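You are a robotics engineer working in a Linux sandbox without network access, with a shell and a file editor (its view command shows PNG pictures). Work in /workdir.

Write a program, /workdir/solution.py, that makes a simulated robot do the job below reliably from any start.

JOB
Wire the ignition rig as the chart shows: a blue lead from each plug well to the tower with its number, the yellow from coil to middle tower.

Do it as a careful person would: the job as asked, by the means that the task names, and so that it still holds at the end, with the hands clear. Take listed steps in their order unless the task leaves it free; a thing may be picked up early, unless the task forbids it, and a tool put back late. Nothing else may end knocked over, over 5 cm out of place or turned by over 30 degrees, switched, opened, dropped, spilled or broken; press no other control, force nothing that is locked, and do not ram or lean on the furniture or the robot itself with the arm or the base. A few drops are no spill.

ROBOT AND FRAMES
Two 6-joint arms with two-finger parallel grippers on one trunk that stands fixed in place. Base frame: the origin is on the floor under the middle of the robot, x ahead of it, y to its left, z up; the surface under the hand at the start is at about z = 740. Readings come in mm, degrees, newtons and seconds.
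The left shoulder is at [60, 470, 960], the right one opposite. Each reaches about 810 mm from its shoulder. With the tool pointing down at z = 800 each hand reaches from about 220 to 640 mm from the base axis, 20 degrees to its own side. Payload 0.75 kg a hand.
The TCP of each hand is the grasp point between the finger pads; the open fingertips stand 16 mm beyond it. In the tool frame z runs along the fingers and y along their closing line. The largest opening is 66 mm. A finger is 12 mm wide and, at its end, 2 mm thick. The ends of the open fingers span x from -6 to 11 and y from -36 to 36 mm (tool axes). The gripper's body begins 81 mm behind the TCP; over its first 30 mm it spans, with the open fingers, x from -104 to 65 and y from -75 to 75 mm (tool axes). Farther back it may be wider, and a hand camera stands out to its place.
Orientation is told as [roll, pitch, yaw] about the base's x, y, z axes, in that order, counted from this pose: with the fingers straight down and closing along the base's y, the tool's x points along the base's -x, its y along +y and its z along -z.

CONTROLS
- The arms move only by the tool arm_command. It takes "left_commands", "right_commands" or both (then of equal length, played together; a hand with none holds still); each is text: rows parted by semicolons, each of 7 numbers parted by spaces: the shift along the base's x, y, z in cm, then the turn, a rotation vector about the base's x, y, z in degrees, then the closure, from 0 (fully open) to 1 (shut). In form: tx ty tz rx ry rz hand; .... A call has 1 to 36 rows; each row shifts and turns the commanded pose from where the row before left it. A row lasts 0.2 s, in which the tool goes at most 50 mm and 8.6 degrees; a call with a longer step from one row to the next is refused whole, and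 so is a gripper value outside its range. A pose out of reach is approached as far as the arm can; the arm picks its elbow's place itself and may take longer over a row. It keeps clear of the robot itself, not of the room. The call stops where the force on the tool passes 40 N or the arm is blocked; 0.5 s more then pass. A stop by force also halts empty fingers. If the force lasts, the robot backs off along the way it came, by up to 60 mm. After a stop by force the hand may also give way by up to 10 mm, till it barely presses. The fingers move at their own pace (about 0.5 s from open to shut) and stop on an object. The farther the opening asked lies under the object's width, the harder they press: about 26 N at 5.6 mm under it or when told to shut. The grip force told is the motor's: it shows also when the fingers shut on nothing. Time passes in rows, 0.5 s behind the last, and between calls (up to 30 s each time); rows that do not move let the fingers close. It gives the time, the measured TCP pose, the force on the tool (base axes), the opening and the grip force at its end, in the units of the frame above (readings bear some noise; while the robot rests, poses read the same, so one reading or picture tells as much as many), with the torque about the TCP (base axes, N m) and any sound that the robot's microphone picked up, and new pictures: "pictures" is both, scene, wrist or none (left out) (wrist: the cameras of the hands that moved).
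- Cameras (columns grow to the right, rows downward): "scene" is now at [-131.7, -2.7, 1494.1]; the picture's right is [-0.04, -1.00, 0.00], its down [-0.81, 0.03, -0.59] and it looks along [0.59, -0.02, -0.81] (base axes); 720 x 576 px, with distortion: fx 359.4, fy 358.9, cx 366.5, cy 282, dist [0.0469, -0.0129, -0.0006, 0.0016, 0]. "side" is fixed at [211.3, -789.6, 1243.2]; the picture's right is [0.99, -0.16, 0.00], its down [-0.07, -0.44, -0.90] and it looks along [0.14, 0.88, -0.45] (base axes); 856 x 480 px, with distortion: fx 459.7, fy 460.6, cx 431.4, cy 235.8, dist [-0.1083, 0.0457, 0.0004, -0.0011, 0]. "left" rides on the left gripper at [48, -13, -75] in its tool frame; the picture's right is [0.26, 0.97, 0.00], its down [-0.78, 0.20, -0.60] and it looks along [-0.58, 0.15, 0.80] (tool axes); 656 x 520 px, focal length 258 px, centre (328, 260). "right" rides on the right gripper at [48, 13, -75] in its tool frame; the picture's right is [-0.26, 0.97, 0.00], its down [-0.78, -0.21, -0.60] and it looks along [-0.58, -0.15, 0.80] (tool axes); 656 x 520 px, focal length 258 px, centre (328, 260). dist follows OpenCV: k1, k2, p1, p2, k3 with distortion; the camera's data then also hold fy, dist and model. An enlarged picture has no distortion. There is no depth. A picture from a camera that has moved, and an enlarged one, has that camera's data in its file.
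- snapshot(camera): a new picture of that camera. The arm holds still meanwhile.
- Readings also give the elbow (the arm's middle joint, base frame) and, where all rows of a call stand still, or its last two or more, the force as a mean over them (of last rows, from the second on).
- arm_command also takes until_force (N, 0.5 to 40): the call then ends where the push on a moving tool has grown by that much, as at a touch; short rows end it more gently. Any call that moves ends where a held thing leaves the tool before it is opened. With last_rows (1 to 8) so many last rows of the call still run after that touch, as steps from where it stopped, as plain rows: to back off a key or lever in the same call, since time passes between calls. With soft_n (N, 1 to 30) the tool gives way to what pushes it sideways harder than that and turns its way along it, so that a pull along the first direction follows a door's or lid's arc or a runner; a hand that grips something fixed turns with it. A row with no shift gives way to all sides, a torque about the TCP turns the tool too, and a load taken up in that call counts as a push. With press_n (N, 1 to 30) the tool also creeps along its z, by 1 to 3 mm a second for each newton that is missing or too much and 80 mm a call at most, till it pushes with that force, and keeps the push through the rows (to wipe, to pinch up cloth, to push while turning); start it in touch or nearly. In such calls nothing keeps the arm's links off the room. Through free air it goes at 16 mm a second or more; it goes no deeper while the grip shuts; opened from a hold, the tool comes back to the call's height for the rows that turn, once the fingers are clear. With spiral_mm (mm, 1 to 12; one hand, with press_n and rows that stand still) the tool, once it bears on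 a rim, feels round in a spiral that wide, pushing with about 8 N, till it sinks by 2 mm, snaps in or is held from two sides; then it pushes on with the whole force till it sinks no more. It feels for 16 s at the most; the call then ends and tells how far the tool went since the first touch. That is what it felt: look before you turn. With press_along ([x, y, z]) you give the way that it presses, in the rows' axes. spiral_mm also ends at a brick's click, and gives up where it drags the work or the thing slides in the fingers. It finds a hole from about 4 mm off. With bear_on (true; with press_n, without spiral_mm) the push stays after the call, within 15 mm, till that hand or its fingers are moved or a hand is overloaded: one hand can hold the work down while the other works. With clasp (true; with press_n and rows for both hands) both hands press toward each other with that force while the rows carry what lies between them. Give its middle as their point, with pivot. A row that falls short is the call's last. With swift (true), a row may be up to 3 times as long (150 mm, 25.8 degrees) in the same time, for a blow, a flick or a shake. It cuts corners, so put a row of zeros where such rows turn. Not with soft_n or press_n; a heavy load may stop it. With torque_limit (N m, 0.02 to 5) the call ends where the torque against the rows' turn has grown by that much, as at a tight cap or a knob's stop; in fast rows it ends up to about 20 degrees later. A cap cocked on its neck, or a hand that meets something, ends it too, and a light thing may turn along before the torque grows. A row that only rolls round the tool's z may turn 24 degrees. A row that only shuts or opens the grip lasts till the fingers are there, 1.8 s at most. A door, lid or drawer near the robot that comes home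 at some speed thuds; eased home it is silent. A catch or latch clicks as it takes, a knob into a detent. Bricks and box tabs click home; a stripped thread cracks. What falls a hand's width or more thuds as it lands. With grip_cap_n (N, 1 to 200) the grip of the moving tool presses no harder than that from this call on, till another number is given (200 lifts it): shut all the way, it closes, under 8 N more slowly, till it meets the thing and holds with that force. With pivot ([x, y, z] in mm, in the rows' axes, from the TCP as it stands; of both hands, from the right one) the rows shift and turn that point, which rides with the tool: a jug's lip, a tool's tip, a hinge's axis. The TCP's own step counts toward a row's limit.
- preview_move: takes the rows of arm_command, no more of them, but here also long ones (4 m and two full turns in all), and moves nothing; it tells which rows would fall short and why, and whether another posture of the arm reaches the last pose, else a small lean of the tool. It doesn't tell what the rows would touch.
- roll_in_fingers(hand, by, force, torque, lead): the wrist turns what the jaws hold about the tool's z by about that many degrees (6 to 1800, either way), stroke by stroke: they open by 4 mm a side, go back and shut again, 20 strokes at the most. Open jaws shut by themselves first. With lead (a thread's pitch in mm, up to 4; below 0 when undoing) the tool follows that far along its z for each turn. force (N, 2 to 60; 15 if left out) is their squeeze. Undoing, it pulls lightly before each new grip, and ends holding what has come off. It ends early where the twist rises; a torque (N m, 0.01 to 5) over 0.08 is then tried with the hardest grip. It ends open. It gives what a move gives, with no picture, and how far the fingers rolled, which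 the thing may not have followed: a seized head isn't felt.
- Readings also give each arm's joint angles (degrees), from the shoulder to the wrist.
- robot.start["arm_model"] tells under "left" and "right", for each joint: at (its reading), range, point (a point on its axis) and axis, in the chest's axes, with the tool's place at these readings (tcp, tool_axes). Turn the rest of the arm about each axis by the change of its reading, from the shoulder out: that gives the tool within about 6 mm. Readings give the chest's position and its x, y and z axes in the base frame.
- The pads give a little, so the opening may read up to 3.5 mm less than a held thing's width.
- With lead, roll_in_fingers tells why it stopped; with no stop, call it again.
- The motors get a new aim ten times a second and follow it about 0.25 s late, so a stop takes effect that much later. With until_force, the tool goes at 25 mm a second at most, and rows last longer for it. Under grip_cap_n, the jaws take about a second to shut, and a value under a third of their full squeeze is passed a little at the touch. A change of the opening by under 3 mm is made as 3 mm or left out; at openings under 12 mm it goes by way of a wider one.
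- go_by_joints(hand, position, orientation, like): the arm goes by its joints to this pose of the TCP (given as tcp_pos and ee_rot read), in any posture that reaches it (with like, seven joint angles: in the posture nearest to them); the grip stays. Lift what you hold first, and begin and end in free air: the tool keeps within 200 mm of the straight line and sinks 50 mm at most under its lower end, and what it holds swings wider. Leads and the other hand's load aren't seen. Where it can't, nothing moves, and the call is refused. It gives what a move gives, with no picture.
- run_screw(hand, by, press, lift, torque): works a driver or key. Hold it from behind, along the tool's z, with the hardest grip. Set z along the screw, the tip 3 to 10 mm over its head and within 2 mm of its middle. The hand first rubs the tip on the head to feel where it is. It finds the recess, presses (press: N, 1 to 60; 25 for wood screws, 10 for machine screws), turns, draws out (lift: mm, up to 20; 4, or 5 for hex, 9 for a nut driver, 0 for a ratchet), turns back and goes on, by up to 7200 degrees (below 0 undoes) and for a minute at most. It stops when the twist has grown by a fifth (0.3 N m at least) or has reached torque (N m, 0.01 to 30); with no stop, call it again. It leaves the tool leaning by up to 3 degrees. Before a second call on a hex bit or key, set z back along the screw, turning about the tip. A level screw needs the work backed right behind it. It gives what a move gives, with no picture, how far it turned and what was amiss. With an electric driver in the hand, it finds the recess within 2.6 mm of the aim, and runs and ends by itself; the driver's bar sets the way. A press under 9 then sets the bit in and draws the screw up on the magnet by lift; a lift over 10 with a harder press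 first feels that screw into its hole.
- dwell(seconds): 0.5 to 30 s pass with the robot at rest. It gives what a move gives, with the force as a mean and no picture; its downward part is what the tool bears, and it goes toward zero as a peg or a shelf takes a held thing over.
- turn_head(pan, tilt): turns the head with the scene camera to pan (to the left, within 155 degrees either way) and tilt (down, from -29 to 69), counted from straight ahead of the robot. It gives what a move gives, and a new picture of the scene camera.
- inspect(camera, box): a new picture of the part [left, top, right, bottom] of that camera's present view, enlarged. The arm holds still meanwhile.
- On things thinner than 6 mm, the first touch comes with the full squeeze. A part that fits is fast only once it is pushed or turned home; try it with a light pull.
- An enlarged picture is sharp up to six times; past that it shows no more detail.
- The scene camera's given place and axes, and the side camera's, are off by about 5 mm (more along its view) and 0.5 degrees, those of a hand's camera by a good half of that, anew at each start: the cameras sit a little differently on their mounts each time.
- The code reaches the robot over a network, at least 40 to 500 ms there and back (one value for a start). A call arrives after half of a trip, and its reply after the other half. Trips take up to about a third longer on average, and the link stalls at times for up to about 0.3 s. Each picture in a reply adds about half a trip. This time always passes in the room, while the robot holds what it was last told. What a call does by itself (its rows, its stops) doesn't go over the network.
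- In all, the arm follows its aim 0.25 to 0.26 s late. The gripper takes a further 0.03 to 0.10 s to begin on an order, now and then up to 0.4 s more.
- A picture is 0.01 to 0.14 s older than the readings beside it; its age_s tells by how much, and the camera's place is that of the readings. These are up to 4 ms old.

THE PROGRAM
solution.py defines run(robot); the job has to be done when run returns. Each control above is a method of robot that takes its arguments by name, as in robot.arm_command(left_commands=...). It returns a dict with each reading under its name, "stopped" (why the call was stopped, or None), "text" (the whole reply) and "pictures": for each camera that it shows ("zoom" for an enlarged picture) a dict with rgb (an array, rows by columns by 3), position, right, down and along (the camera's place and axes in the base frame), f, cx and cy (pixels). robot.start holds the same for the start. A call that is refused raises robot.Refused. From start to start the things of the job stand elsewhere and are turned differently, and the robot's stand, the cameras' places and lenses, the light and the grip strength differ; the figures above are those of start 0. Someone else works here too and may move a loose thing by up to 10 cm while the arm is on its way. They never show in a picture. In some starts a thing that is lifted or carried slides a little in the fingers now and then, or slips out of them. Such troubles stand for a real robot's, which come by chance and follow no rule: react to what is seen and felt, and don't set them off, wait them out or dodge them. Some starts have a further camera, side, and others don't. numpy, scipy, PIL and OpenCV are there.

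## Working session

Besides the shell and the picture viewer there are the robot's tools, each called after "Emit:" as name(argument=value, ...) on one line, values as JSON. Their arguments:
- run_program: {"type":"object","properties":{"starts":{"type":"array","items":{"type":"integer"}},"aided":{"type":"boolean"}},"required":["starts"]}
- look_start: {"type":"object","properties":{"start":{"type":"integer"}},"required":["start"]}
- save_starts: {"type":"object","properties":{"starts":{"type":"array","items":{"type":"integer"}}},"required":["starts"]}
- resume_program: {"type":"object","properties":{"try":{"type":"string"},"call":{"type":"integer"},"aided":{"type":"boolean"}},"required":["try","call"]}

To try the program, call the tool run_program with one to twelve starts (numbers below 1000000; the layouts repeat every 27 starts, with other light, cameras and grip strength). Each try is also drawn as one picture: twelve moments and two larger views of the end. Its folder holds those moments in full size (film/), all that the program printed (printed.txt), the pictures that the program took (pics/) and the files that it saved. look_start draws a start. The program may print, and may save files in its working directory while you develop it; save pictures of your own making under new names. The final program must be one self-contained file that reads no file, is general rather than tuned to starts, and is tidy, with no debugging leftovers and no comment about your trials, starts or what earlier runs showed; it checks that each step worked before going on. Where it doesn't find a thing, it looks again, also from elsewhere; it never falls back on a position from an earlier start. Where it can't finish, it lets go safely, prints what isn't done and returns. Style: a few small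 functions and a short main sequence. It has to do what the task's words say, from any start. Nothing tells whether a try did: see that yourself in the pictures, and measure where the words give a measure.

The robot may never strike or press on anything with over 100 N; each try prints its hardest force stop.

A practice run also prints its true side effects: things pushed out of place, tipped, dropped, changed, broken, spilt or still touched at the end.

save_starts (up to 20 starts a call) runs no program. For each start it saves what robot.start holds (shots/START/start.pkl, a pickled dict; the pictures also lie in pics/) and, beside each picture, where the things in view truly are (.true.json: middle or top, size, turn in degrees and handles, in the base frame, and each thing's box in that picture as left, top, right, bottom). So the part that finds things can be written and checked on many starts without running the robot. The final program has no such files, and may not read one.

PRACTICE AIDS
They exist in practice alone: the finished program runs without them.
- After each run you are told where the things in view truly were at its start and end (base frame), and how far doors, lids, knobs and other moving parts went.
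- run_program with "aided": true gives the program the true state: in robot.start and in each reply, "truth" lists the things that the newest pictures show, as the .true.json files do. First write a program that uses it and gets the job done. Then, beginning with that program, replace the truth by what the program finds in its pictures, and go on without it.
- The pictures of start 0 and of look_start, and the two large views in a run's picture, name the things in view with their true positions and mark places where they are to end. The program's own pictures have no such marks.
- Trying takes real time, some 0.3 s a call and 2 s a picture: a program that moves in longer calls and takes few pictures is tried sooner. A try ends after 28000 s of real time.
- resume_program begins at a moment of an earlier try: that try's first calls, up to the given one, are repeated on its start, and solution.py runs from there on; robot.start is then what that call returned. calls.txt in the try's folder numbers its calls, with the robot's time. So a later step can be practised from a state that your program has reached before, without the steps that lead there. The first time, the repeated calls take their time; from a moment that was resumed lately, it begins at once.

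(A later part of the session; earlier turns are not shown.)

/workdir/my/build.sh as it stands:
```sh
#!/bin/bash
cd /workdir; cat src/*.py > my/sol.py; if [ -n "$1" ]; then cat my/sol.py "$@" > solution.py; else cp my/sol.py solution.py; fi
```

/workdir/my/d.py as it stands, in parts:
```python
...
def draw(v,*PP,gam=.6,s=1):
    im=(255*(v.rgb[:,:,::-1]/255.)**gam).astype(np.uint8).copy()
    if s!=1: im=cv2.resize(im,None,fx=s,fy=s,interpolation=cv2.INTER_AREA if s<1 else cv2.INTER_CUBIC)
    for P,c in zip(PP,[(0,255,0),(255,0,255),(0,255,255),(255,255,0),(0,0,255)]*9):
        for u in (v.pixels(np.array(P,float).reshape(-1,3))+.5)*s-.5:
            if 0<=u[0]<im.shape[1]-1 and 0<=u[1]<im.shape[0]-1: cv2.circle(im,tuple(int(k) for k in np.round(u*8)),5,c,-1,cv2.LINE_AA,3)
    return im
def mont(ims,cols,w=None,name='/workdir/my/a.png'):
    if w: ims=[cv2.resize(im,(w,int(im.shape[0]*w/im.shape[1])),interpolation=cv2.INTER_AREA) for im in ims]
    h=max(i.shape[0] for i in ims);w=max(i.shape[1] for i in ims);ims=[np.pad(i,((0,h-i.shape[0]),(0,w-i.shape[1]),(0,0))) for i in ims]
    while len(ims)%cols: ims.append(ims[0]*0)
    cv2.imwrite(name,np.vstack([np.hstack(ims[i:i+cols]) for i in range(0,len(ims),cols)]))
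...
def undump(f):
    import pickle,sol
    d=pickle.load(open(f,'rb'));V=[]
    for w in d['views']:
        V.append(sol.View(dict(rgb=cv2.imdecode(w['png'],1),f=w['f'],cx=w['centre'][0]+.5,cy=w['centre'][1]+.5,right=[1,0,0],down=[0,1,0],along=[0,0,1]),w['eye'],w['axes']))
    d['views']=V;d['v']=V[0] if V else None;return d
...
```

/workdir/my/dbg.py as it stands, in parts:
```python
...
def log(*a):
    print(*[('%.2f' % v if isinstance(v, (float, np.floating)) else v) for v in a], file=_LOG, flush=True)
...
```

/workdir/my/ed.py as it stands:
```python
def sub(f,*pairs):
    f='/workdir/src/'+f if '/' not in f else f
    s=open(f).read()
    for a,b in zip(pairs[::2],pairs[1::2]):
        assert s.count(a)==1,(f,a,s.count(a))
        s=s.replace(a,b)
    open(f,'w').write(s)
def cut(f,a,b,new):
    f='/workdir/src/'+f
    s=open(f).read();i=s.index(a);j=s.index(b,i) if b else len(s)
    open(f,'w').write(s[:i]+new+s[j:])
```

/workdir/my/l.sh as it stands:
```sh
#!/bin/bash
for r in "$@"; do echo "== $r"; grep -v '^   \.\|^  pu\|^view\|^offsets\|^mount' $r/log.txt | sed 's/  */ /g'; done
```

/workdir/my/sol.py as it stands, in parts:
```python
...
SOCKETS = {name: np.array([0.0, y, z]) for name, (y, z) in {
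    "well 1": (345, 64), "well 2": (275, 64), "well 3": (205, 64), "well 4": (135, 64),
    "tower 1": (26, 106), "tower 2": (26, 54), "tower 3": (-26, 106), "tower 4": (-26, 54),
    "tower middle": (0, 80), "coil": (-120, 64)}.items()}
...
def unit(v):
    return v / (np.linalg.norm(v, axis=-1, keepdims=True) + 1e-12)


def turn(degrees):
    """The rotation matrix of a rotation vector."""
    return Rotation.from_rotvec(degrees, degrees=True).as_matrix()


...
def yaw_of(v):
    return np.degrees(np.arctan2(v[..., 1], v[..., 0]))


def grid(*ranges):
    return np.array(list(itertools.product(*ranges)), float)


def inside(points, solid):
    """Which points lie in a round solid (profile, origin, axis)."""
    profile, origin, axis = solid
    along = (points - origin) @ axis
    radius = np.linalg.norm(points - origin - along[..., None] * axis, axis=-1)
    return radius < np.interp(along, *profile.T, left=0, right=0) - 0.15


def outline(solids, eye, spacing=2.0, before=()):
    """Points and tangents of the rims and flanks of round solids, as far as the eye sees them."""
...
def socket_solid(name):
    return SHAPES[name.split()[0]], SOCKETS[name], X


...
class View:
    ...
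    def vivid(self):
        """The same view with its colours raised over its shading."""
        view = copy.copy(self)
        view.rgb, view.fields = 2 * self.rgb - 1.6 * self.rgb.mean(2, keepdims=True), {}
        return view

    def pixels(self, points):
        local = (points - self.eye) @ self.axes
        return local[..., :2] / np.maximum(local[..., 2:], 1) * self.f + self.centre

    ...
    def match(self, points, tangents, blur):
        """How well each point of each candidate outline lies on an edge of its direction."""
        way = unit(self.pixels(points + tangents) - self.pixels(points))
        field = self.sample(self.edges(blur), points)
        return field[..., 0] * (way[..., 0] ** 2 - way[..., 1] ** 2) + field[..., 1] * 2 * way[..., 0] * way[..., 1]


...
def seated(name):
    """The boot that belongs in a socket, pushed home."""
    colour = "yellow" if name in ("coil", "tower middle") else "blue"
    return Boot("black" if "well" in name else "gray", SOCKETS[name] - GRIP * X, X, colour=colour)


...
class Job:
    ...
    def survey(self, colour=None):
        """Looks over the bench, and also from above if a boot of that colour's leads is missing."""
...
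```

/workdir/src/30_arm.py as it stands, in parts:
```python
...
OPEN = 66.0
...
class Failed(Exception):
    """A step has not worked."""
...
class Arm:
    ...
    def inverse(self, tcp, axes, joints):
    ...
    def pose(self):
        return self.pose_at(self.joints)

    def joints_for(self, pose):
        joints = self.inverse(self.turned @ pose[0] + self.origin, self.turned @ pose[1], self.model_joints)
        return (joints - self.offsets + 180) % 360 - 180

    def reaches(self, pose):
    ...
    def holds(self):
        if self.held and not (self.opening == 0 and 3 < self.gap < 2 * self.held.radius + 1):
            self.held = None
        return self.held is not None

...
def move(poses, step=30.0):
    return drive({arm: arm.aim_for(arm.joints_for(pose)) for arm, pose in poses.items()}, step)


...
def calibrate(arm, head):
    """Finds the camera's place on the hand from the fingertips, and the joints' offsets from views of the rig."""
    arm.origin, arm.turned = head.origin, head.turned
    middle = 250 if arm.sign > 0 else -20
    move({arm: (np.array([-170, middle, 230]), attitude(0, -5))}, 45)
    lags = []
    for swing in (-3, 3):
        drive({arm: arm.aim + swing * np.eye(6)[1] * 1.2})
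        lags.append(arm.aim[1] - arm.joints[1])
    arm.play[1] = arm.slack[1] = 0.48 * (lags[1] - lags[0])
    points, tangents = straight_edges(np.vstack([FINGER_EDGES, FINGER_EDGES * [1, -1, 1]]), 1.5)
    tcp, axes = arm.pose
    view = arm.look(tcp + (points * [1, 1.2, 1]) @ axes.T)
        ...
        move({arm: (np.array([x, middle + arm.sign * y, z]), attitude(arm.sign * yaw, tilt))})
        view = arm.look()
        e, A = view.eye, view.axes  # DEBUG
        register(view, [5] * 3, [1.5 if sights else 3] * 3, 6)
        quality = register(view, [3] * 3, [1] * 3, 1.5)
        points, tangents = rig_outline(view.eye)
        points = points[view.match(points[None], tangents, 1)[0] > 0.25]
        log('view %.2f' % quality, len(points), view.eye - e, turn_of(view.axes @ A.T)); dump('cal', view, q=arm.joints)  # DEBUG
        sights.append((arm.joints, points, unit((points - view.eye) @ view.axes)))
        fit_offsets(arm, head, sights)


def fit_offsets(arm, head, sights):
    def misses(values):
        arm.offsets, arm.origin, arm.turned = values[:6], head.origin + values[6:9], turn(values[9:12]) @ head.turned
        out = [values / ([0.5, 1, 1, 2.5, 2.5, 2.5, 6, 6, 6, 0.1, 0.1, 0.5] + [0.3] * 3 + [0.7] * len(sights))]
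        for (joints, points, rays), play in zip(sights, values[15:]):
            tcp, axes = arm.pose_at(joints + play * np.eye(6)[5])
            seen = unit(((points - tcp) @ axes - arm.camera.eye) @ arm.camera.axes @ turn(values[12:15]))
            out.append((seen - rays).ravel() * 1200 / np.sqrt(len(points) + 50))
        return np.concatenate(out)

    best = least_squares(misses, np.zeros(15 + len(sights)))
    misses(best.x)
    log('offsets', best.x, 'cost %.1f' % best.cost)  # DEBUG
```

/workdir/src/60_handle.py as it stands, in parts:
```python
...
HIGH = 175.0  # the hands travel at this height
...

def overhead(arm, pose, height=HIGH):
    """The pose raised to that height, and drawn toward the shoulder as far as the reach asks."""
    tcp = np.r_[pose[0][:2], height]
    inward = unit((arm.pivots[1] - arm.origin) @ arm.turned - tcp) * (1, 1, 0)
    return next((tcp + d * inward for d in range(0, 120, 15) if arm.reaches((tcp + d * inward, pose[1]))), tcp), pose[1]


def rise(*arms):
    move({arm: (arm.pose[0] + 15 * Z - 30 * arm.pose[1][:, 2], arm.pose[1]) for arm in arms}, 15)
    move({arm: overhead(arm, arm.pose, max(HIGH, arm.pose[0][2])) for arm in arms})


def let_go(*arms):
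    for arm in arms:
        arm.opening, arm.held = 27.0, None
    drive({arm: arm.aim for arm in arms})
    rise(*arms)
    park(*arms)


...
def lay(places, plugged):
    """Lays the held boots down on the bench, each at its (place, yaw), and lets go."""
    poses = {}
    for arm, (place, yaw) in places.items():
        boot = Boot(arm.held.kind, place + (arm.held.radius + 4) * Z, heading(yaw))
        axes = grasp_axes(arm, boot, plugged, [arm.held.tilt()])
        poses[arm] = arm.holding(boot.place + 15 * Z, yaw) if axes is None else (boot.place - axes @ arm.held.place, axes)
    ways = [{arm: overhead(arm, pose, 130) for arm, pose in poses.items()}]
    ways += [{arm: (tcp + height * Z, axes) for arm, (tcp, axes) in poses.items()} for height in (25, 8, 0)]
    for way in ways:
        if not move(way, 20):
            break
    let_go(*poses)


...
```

View /workdir/my/a.png

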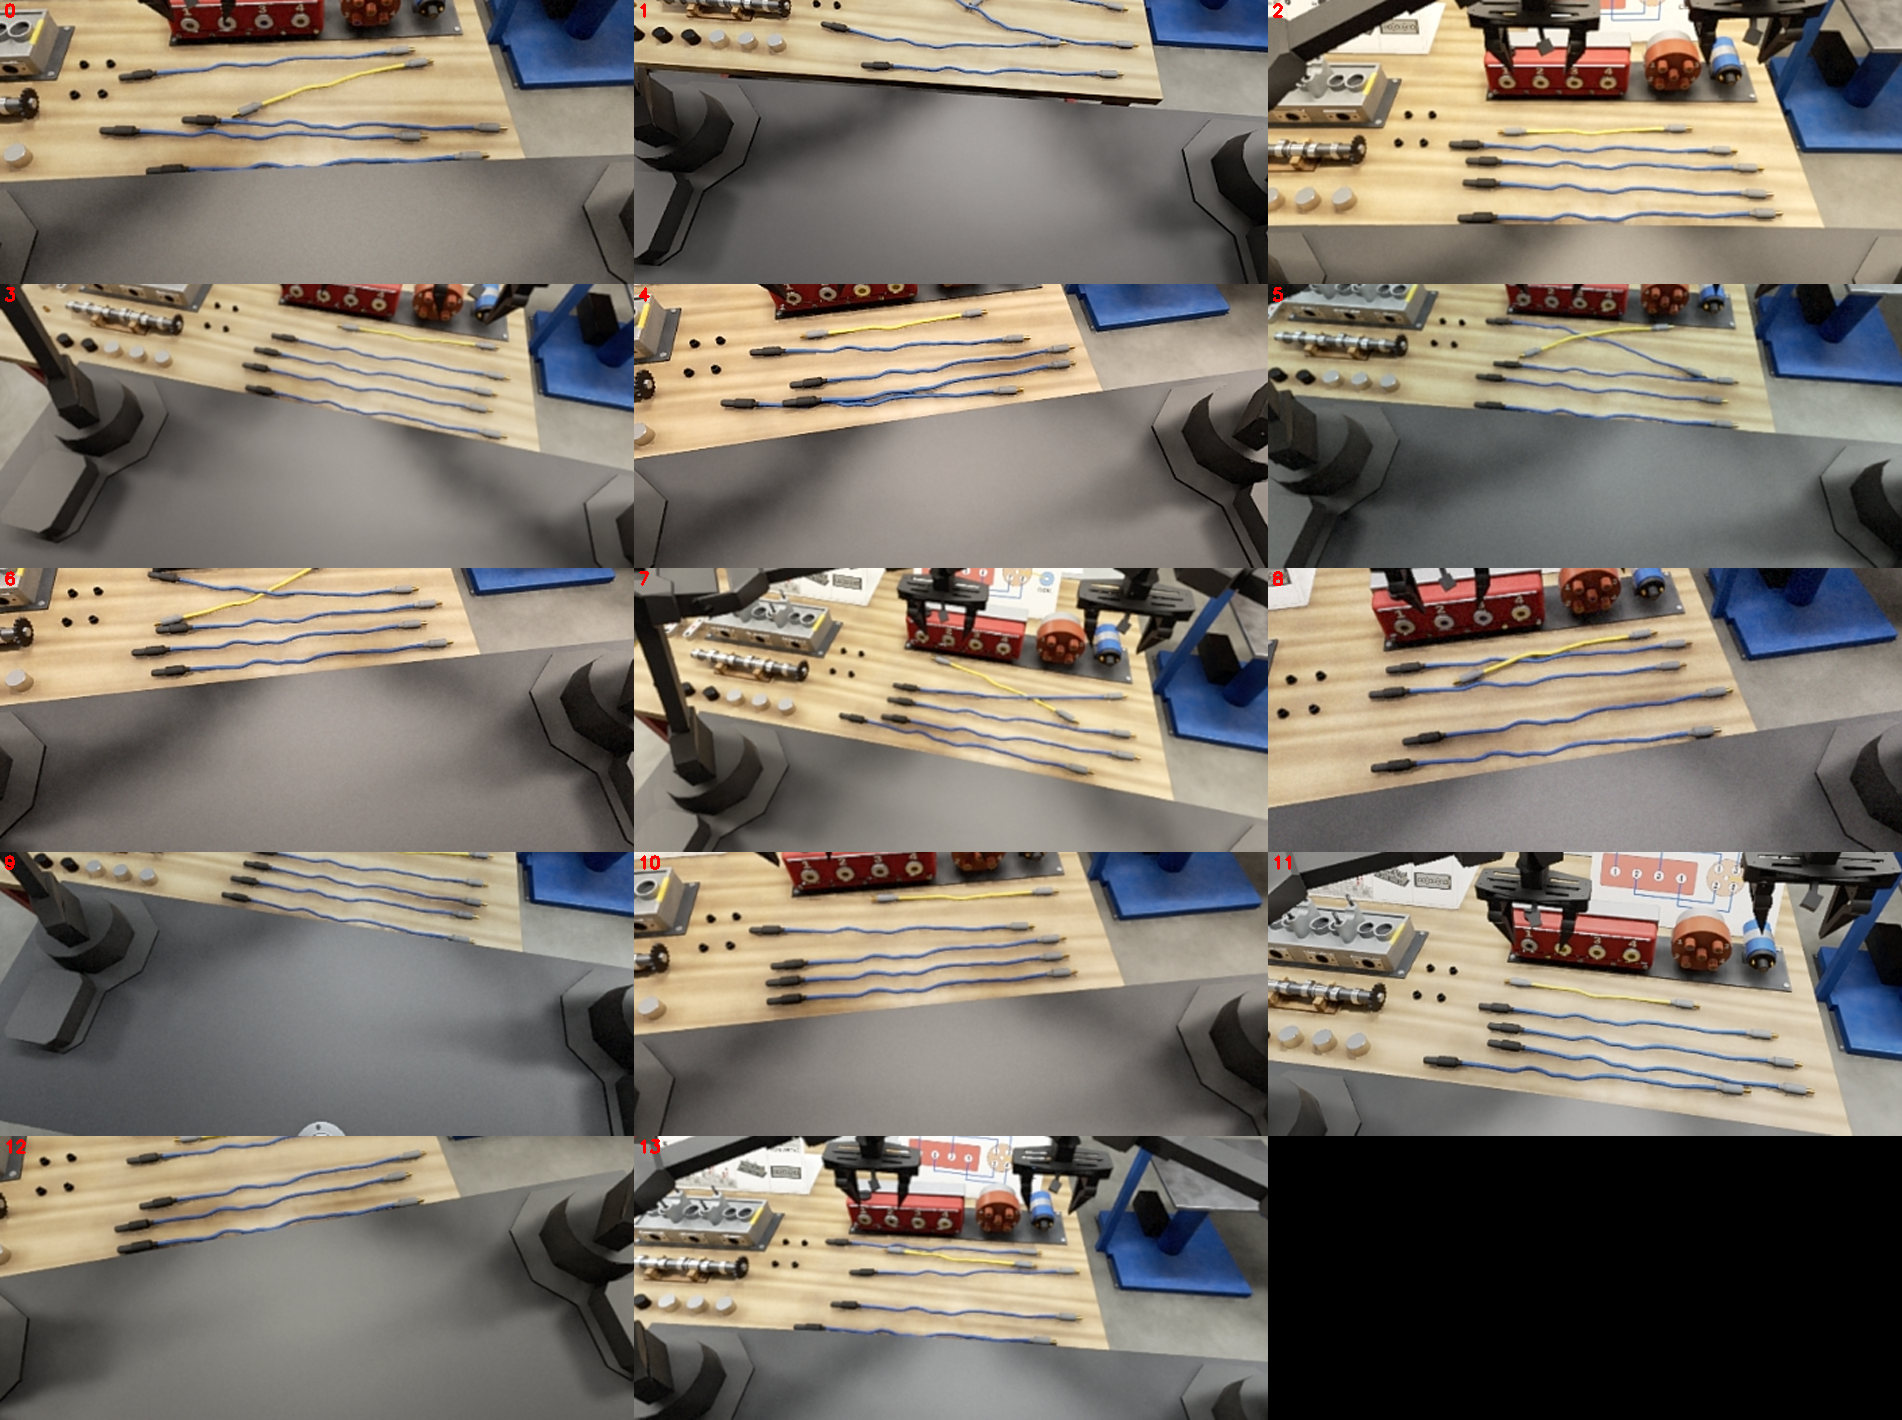

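```bash
cd /workdir && grep -h '^offsets\|^view\|^mount' runs/022_start{1,5,6,13}/log.txt runs/019_*/log.txt | awk '/^offsets/{c=$NF; n++; s=s" "c; if(n%5==0){print "costs" s, "| q" q; s="";q=""}} /^view/{q=q" "$2"/"$3} /^mount/{print}' | sed 's/  */ /g'; my/l.sh runs/022_start1 | cut -c1-230 | head -32
```

```text
mount [0. 2.1 2.8] 0.42 play 1.06
costs 0.6 2.3 2.9 4.4 5.3 | q 0.16/246 0.13/200 0.16/243 0.11/172 0.10/145
mount [-3.9 -3. 2.8] 0.44 play 1.07
costs 3.2 5.1 7.0 10.0 12.9 | q 0.30/514 0.24/411 0.21/397 0.19/325 0.16/287
mount [-0.7 0.8 4. ] 0.38 play 1.28
costs 1.1 1.3 3.3 5.1 9.0 | q 0.17/265 0.14/207 0.16/256 0.12/179 0.11/150
mount [-1.5 -2.8 4.4] 0.42 play 1.01
costs 0.7 1.2 6.2 14.2 18.2 | q 0.31/518 0.26/441 0.21/373 0.20/338 0.18/298
mount [-3.1 1.9 0.4] 0.44 play 1.17
costs 0.4 1.1 2.3 4.0 9.8 | q 0.16/259 0.14/211 0.17/267 0.12/184 0.10/150
mount [ 1.1 -0.2 -4.4] 0.40 play 1.17
costs 2.1 2.8 6.3 9.5 14.8 | q 0.28/470 0.25/439 0.21/371 0.22/369 0.15/264
mount [0.2 0.2 4.2] 0.36 play 1.38
costs 0.8 3.4 6.5 8.9 12.1 | q 0.15/236 0.13/204 0.16/243 0.12/177 0.11/152
mount [ 3.1 -2.6 -7.3] 0.45 play 1.19
costs 1.9 3.1 7.4 11.4 13.3 | q 0.29/487 0.25/440 0.20/368 0.22/368 0.15/270
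mount [-0.4 1. 1.6] 0.37 play 1.40
costs 0.2 3.4 5.9 8.9 10.8 | q 0.15/240 0.13/202 0.18/268 0.12/180 0.11/150
mount [-1.8 -2.2 -1.1] 0.42 play 1.19
costs 0.4 1.8 3.4 3.6 13.7 | q 0.29/481 0.25/445 0.21/378 0.20/337 0.17/304
mount [ 2.6 -0.1 -1.1] 0.34 play 1.17
costs 0.9 6.3 7.2 7.6 12.3 | q 0.17/275 0.14/211 0.17/287 0.12/176 0.11/153
mount [-0.9 0.1 -2.5] 0.35 play 0.96
costs 2.2 4.1 5.6 7.6 11.9 | q 0.27/464 0.26/449 0.22/405 0.22/374 0.15/269
mount [0.7 2.6 1.5] 0.39 play 1.18
costs 0.9 1.7 3.5 7.4 16.3 | q 0.16/254 0.14/213 0.17/251 0.12/180 0.11/150
mount [-0. 1.8 3.3] 0.32 play 1.03
costs 0.2 0.7 5.6 10.2 17.4 | q 0.32/532 0.27/472 0.21/369 0.22/360 0.16/274
== runs/022_start1
head [ 535.6 -173.3 739. ] [ 0. 0. -0.4] 0.45
survey 11 4 yg(-72,167)134 bg(-61,-158)-99 bg(-169,-167)-89 bg(-249,-123)-86 bg(-178,-5)-81 bb(-270,366)92 bb(-177,482)79 bb(-34,328)90 bb(-13,289)54
doubts [[39.9, 18.8, 2.3, 26.9], [39.8, 32.7, 27.7, 2.0], [3.2, 8.0, 15.7, 27.5], [11.3, 1.4, 13.9, 33.0]]
covers 1.00
lane [-230. -180. 0.]
tug left (array([-217., 430., 0.]), 90)
take 12 left gray [-73.7 164.9 11.2] off [-1.4 -2.7 2.9] yaw 133 pitch -3 q 0.29 [0.3, -0.08, -0.95]
held [ 3. -0.5 11. ] 10.10
survey 13 2 yg(-31,183)-42 yg(-225,442)104 bg(-178,-5)-81 bg(-56,-154)-90 bg(-249,-123)-87 bg(-181,99)-84 bb(-270,366)91 bb(-177,482)80 bb(-60,336)90
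doubts [[26.6, 39.1, -1.7, 47.7], [-1.2, 39.6, 28.3, 23.7], [35.8, 2.8, 35.8, 55.4]]
covers 1.00
lane [-118. -165. 0.]
take 14 left gray [-229.4 436.9 9.8] off [-3.9 -5.3 1.5] yaw 101 pitch -7 q 0.39 [-0.04, 0.22, -0.97]
held [2.1 0.9 9.8] 10.10
take 15 right gray [-38.3 185.5 12.6] off [-6.9 2. 4.4] yaw -41 pitch -2 q 0.38 [0.55, 0.15, -0.82]
held [-0.6 -2. 16.5] 9.60
EVENT 153.1 {'stopped': 'stopped in row 19 (right hand): the held thing left the tool; the commanded pose is now the measured one', 'heard': 'thud'}
EVENT 154.1 {'heard': 'thud'}
survey 16 2 yg(-106,-67)-73 bg(-178,-5)-81 bg(-56,-152)-89 yg(-176,253)83 bg(-249,-123)-87 bg(-181,99)-84 bb(-270,366)91 bb(-177,482)80 bb(-58,338)88
doubts [[26.5, 39.3, -1.8, 47.5], [-2.1, 38.9, 27.9, 22.8], [32.6, -2.1, 33.7, 52.2]]
covers 0.00
tug right (array([-106.1, -165. , 0. ]), -90)
take 17 right gray [-108.3 -66.1 9.9] off [-2.3 1.1 1.7] yaw -73 pitch 1 q 0.39 [0.11, -0.34, -0.93]
held [ 2.2 -0.9 11.2] 10.10
survey 18 2 yg(-103,-166)-86 bg(-56,-152)-88 bg(-178,-5)-81 yg(-138,159)82 bg(-249,-123)-87 bg(-181,99)-84 bb(-270,366)92 bb(-177,482)80 bb(-58,338)88
doubts [[39.0, 26.7, -1.7, 47.7], [38.5, -2.0, 27.6, 23.0], [-2.0, 34.2, 34.3, 54.1]]
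covers 0.00
survey 19 4 yg(-140,158)86 yg(-103,-166)-86 bg(-178,-5)-81 bg(-56,-152)-89 bg(-249,-123)-87 bg(-181,99)-84 bb(-270,366)91 bb(-177,482)80 bb(-58,338)88
doubts [[26.7, 39.3, -1.9, 47.6], [-2.0, 38.9, 27.7, 22.9], [33.8, -2.0, 34.0, 53.6]]
take 20 left black [-61.1 336.1 10. ] off [-2.8 -2.4 1.8] yaw 90 pitch 1 q 0.40 [0.25, 0.23, -0.94]
held [ 2.2 0.2 12. ] 11.60
```

```bash
cd /workdir && python3 - <<'E'
import sys;sys.path.insert(0,'my')
from d import *
import glob
ims=[]
for f in sorted(glob.glob('runs/022_start1/*survey.pkl'))[:2]:
    d=undump(f)
    ims+= [draw(v) for v in d['views'][1::-1]]
for f in sorted(glob.glob('runs/022_start[15]/*rig.pkl')):
    d=undump(f)
    ims+= [draw(v) for v in d['views'][1::-1]]
mont(ims,4,480)
E
```

```text
(no output)
```

View /workdir/my/a.png

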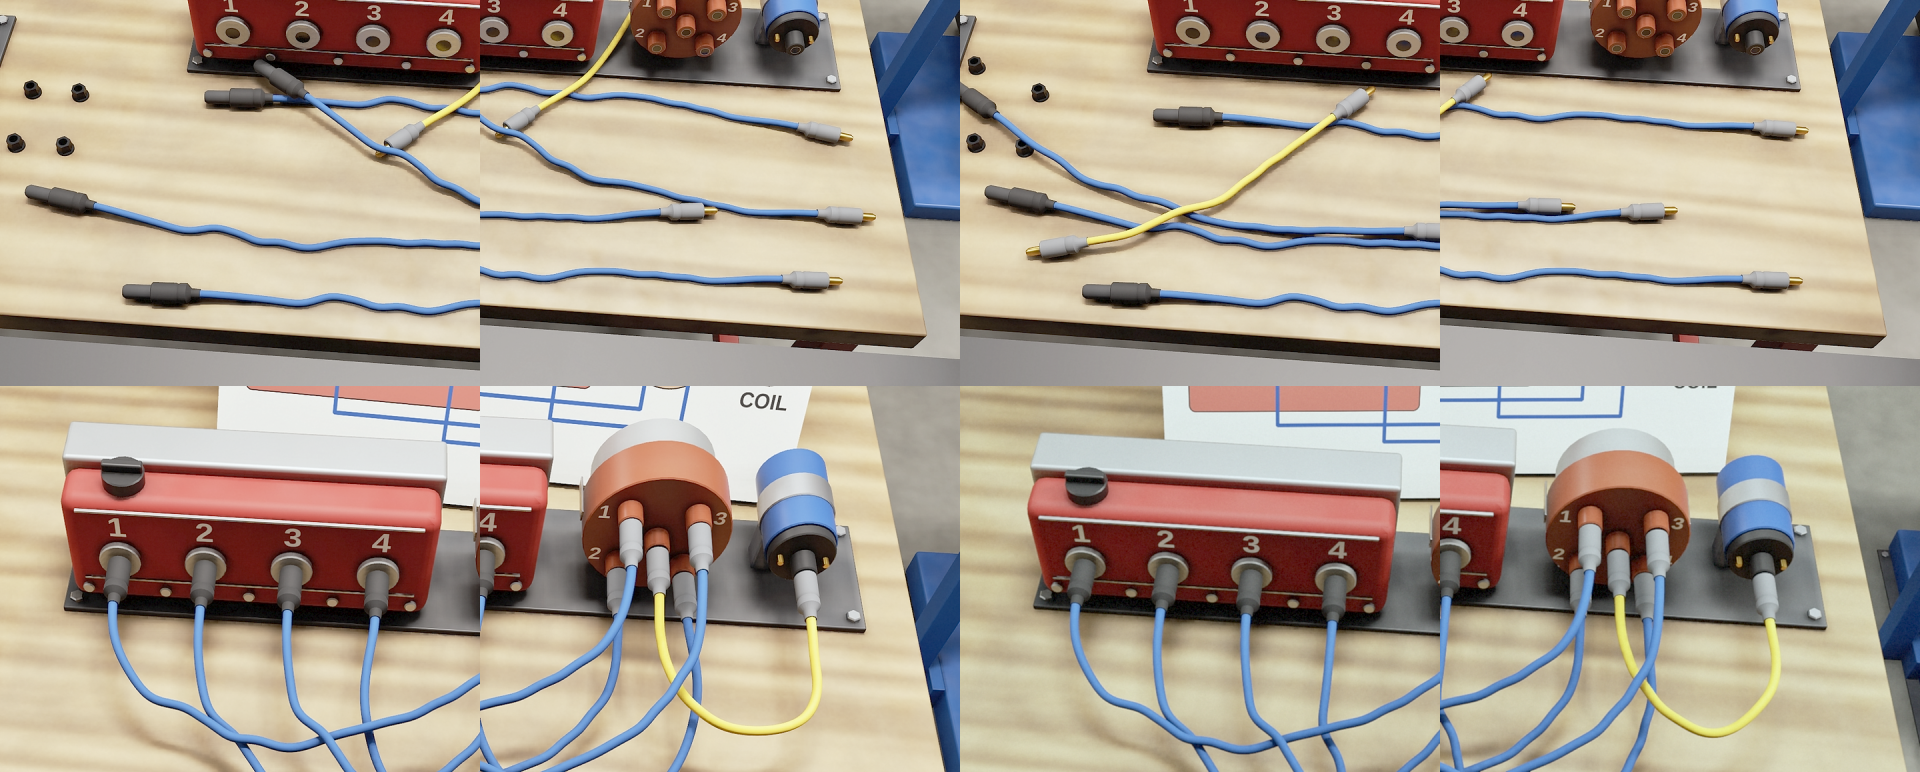

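```bash
cd /workdir && grep -n '^   \. 1[45][0-9]\.' runs/022_start1/log.txt | sed 's/  */ /g; s/lag \[[^]]*\]//' | tail -16 | cut -c1-150; cat my/t11.py | head -30
```

```text
108: . 144.0 r [-46.7 184.5 26.9]  F [-1.7 -1.5 4.1] gap 18.20 
109: . 145.0 r [-45.9 186. 27.5]  F [1.9 4.7 6.9] gap 9.60 
111: . 146.6 l [-225.2 426.8 66.5]  F [-0.7 1. -2.5] gap 10.10 
112: . 146.6 r [-55.2 182.4 58.5]  F [ 0.8 -1.3 -2.6] gap 9.80 
113: . 148.0 l [-224.8 424.4 129.7]  F [-0.7 1.2 -4.2] gap 10.10 
114: . 148.0 r [-53.1 194.6 134.5]  F [ 0.6 -1.4 -4.2] gap 9.80 
116: . 153.1 l [-173.3 229.7 120.7]  F [ 2.5 -4.8 0.6] gap 10.30 {'stopped': 'stopped in row 19 (right hand): the held thing left the tool; the comman
117: . 153.1 r [-111.4 -150.2 141. ]  F [ 0.1 -0.2 0. ] gap 0.00 {'stopped': 'stopped in row 19 (right hand): the held thing left the tool; the comman
119: . 154.1 l [-173.9 229.6 120.2]  F [-1.8 1.1 -0.7] gap 27.30 {'heard': 'thud'}
120: . 154.1 r [-111.4 -150.2 141. ]  F [-0.4 -0.5 0.1] gap 27.00 {'heard': 'thud'}
121: . 155.5 l [-172.5 219.8 164.2]  F [-5.4 8.7 -0.8] gap 27.30 
122: . 155.5 r [-111.2 -142.8 182.8]  F [ 0.3 0.1 -2.7] gap 27.00 
123: . 156.5 l [-180.4 231.8 172.5]  F [ 6. -8.3 0.1] gap 27.30 
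124: . 156.5 r [-111.3 -142.9 182.9]  F [-0.1 -0.5 -3.4] gap 27.00 
125: . 159.7 l [-217.3 592.4 267.5]  F [ 3.7 -0.3 0.6] gap 27.30 
126: . 159.7 r [-212.2 -244.5 270. ]  F [4.4 0.4 1.5] gap 27.00 
import sys;sys.path.insert(0,'my')
from d import *
import sol
from sol import *
import glob,time
sol.dump=lambda *a,**k:0
sol.log=lambda *a:print(*[('%.2f' % v if isinstance(v, (float, np.floating)) else v) for v in a]) if '-v' in sys.argv else None
def ortho(views,S=None,courses=()):
    G=np.stack(np.meshgrid(np.arange(60,-330,-1.),np.arange(560,-260,-1.),[6.],indexing='ij'),-1)[:,:,0]
    im=np.zeros(G.shape,np.float32)
    for v in views:
        o=v.sample(v.rgb,G);im=np.where(o.sum(2,keepdims=True)>0,o,im)
    im=im[:,:,::-1].astype(np.uint8).copy();f=lambda p:(int(560-p[1]),int(60-p[0]))
    for b in S.boots if S else ():
        cv2.arrowedLine(im,f(b.rear),f(b.tip),(0,0,255) if b.kind=='black' else (0,255,0) if b.colour=='blue' else (255,0,255),1);cv2.putText(im,'%.2f'%b.quality,f(b.tip),0,.4,(255,255,255))
    for c in courses:
        for p in c: cv2.circle(im,f(p),1,(255,255,255),-1)
    return im
if __name__=='__main__':
  ims=[]
  for f in [a for a in sys.argv[1:] if a[0]!='-']:
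    d=undump(f)
    if '/007_' in f:
        for v in d['views']: v.eye=v.eye+4*Z
    t=time.time();S=Survey(d['views']);t1=time.time()
    B=sorted(S.ends('blue','black'),key=lambda b:b.place[0]);Gr=sorted(S.ends('blue','gray'),key=lambda b:b.place[0])
    print(f,len(B),len(Gr),len(S.ends('yellow','gray')),np.array([S.doubts(b,Gr) for b in B]).round(1).tolist(),'%.1f %.1f'%(t1-t,time.time()-t1))
    ims.append(label(ortho(d['views'],S),f[5:]))
    if '-m' in sys.argv: ims.append(cv2.resize((np.dstack([S.charts['blue']+S.charts['plain']*.5,S.charts['yellow']+S.charts['plain']*(.5-.4*S.charts['dark']),S.charts['yellow']+S.charts['plain']*.5]).clip(0,1)*255).astype(np.uint8)[::-1,::-1],None,fx=2,fy=2))
  mont(ims,2)
```

```bash
cd /workdir && python3 - <<'E'
import sys;sys.path.insert(0,'my')
from ed import *
sub('30_arm.py',
'''        joints = self.inverse(self.turned @ pose[0] + self.origin, self.turned @ pose[1], self.model_joints)
        return (joints - self.offsets + 180) % 360 - 180
''','''        """The last joint follows the hand's heading without a full turn, which would wind up a cable."""
        joints = self.inverse(self.turned @ pose[0] + self.origin, self.turned @ pose[1], self.model_joints) - self.offsets
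        about = np.r_[np.zeros(5), joints[0] + self.sign * yaw_of(np.cross(pose[1][:, 1], Z))]
        return about + (joints - about + 180) % 360 - 180
''',
'''    arm.origin, arm.turned = head.origin, head.turned
    middle = 250 if arm.sign > 0 else -20
''','''    arm.origin, arm.turned, arm.offsets, arm.opening = head.origin, head.turned, np.zeros(6), OPEN
    middle = 250 if arm.sign > 0 else -20
''',
'''        sights.append((arm.joints, points, unit((points - view.eye) @ view.axes)))
        fit_offsets(arm, head, sights)
''','''        sights.append((arm.joints, points, unit((points - view.eye) @ view.axes)))
        if fit_offsets(arm, head, sights) > 40 or quality < 0.06:
            raise Failed("a hand's camera doesn't agree with the rig")
''',
'''def fit_offsets(arm, head, sights):
''','''def fit_offsets(arm, head, sights):
    """Sets the arm's offsets so that its camera's rays meet the rig's points; gives the cost that is left."""
''',
'''    log('offsets', best.x, 'cost %.1f' % best.cost)  # DEBUG
''','''    log('offsets', best.x, 'cost %.1f' % best.cost)  # DEBUG
    return best.cost
''')
cut('60_handle.py','def overhead(','def rise(','''def overhead(arm, pose, height=HIGH):
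    """The pose raised to that height; as far as the reach asks, it leans less and is drawn toward the shoulder."""
    tcp, axes = np.r_[pose[0][:2], height], pose[1]
    inward = unit((arm.pivots[1] - arm.origin) @ arm.turned - tcp) * (1, 1, 0)
    upright = np.degrees(np.cross(axes[:, 1], unit(axes[:, 1] * (1, 1, 0))))
    choices = sorted(grid(range(0, 120, 15), (0, 0.5, 1)), key=lambda choice: choice @ (1, 40))
    poses = [(tcp + drawn * inward, turn(share * upright) @ axes) for drawn, share in choices]
    return next(filter(arm.reaches, poses), poses[0])


''')
sub('60_handle.py',
'''    for way in ways:
        if not move(way, 20):
            break
    let_go(*poses)
''','''    for way in ways:
        if not (move(way, 20) or any(not arm.holds() for arm in way) and move(way, 20)):
            break
    let_go(*poses)
''')
E
sed -n 95,112p src/60_handle.py
```

```text
    if not 7 < arm.gap < 2 * seen.radius - 2:
        raise Failed("the fingers have missed a boot")
    arm.held = Boot(seen.kind, (seen.place - tcp) @ axes * (1, 0, 1), seen.axis @ axes * (1, 0, 1))


def lift(arms, height=130.0):
    """Lifts the boots that the hands have taken, with their cable slack."""
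    poses = {arm: (arm.pose[0] - 12 * arm.pose[1] @ arm.held.axis + 45 * Z, arm.pose[1]) for arm in arms}
    travel(poses, 15)
    travel({arm: overhead(arm, pose, height) for arm, pose in poses.items()}, 20)


def draw_out(arm):
    """Pulls the yellow lead out from under the others and up till it hangs free, turns it round, and lowers it before
    the middle tower so that its free end comes to lie at the bench's right edge."""
    x = min(arm.pose[0][0], -70)
    for *place, yaw in [(x, -215, 70, -90), (x - 20, -225, HANG, -90), (-130, -120, HANG, 0), (-100, 10, 340, 90),
                        (-90, 40, 260, 90), (-85, 80, 180, 90), (-80, 70, 120, 90), (-77, 20, 110, 45)]:
```

```bash
cd /workdir && my/build.sh && cat > my/t20.py <<'E'
import sys;sys.path.insert(0,'/workdir/my')
from d import *;from sol import *
import glob
def sc(view,name):
    boot=seated(name);v=view.vivid()
    sh=grid((-1.5,0,1.5),(-1,-.5,0,.5,1),[0])[:,None]
    p,t=outline([boot.solid],v.eye,1.5);k=p[:,0]<-.5
    a=v.match(p[k]+sh,t[k],1.5).mean(1).max()
    p,t=outline([socket_solid(name)],v.eye,.8)
    k=inside(p[:,None]+unit(v.eye-p)[:,None]*np.arange(1,30)[:,None],boot.solid).any(1)
    b=v.match(p[k]+sh,t[k],1.5).mean(1).max()
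    return a,b
R={}
for f in sorted(glob.glob('runs/022_start*/*survey.pkl')+glob.glob('runs/022_start*/*rig.pkl')+glob.glob('runs/019_start*/*survey.pkl')):
    d=undump(f)
    for name in SOCKETS:
        for v in d['views'][:2]:
            u=v.pixels(SOCKETS[name])
            if 20<u[0]<700 and 15<u[1]<500: R.setdefault((f[-7:-4],name,name in d['plugged']),[]).append(sc(v,name))
for k in sorted(R):
    a=np.array(R[k]);print(k,len(a),'boot %.2f..%.2f sock %.2f..%.2f diff %.2f..%.2f'%(a[:,0].min(),a[:,0].max(),a[:,1].min(),a[:,1].max(),(a[:,0]-a[:,1]).min(),(a[:,0]-a[:,1]).max()))
E
python3 my/t20.py
```

```text
('rig', 'coil', False) 1 boot 0.06..0.06 sock 0.44..0.44 diff -0.38..-0.38
('rig', 'coil', True) 3 boot 0.30..0.32 sock 0.04..0.06 diff 0.24..0.27
('rig', 'tower 1', False) 1 boot 0.10..0.10 sock 0.47..0.47 diff -0.37..-0.37
('rig', 'tower 1', True) 3 boot 0.38..0.39 sock 0.06..0.08 diff 0.30..0.33
('rig', 'tower 2', False) 1 boot -0.00..-0.00 sock 0.50..0.50 diff -0.51..-0.51
('rig', 'tower 2', True) 3 boot 0.23..0.25 sock 0.01..0.06 diff 0.18..0.24
('rig', 'tower 3', False) 1 boot 0.03..0.03 sock 0.46..0.46 diff -0.43..-0.43
('rig', 'tower 3', True) 3 boot 0.35..0.38 sock 0.02..0.07 diff 0.28..0.36
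('rig', 'tower 4', False) 1 boot 0.03..0.03 sock 0.49..0.49 diff -0.47..-0.47
('rig', 'tower 4', True) 3 boot 0.26..0.33 sock 0.04..0.06 diff 0.20..0.28
('rig', 'tower middle', False) 1 boot 0.06..0.06 sock 0.48..0.48 diff -0.41..-0.41
('rig', 'tower middle', True) 3 boot 0.37..0.39 sock 0.04..0.09 diff 0.29..0.34
('rig', 'well 1', False) 1 boot -0.00..-0.00 sock 0.53..0.53 diff -0.53..-0.53
('rig', 'well 1', True) 3 boot 0.32..0.35 sock 0.12..0.12 diff 0.20..0.23
('rig', 'well 2', False) 1 boot 0.00..0.00 sock 0.50..0.50 diff -0.50..-0.50
('rig', 'well 2', True) 3 boot 0.34..0.34 sock 0.11..0.13 diff 0.22..0.23
('rig', 'well 3', False) 1 boot -0.02..-0.02 sock 0.52..0.52 diff -0.54..-0.54
('rig', 'well 3', True) 3 boot 0.35..0.36 sock 0.11..0.13 diff 0.22..0.25
('rig', 'well 4', False) 2 boot -0.04..-0.04 sock 0.49..0.50 diff -0.54..-0.53
('rig', 'well 4', True) 3 boot 0.32..0.36 sock 0.10..0.12 diff 0.22..0.25
('vey', 'coil', False) 78 boot 0.05..0.11 sock 0.39..0.46 diff -0.40..-0.31
('vey', 'coil', True) 10 boot 0.27..0.29 sock 0.04..0.08 diff 0.20..0.25
('vey', 'tower 1', False) 64 boot 0.03..0.12 sock 0.41..0.47 diff -0.42..-0.30
('vey', 'tower 1', True) 7 boot 0.35..0.36 sock 0.06..0.09 diff 0.27..0.30
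('vey', 'tower 2', False) 37 boot -0.02..0.03 sock 0.43..0.48 diff -0.48..-0.43
('vey', 'tower 2', True) 51 boot 0.22..0.34 sock -0.01..0.08 diff 0.16..0.30
('vey', 'tower 3', False) 85 boot 0.02..0.08 sock 0.39..0.46 diff -0.41..-0.34
('vey', 'tower 3', True) 3 boot 0.34..0.36 sock 0.02..0.06 diff 0.28..0.33
('vey', 'tower 4', False) 44 boot -0.00..0.05 sock 0.42..0.48 diff -0.46..-0.40
('vey', 'tower 4', True) 44 boot 0.24..0.32 sock -0.01..0.08 diff 0.16..0.30
('vey', 'tower middle', False) 52 boot 0.03..0.08 sock 0.41..0.46 diff -0.42..-0.35
('vey', 'tower middle', True) 36 boot 0.32..0.36 sock 0.05..0.10 diff 0.25..0.31
('vey', 'well 1', False) 81 boot -0.02..0.01 sock 0.48..0.54 diff -0.54..-0.49
('vey', 'well 1', True) 7 boot 0.29..0.32 sock 0.09..0.12 diff 0.18..0.21
('vey', 'well 2', False) 37 boot -0.03..0.01 sock 0.48..0.56 diff -0.57..-0.50
('vey', 'well 2', True) 51 boot 0.29..0.33 sock 0.07..0.12 diff 0.19..0.24
('vey', 'well 3', False) 119 boot -0.04..0.00 sock 0.48..0.57 diff -0.58..-0.50
('vey', 'well 3', True) 4 boot 0.29..0.33 sock 0.10..0.12 diff 0.19..0.22
('vey', 'well 4', False) 90 boot -0.04..0.00 sock 0.45..0.57 diff -0.58..-0.48
('vey', 'well 4', True) 86 boot 0.28..0.32 sock 0.07..0.14 diff 0.15..0.22
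```

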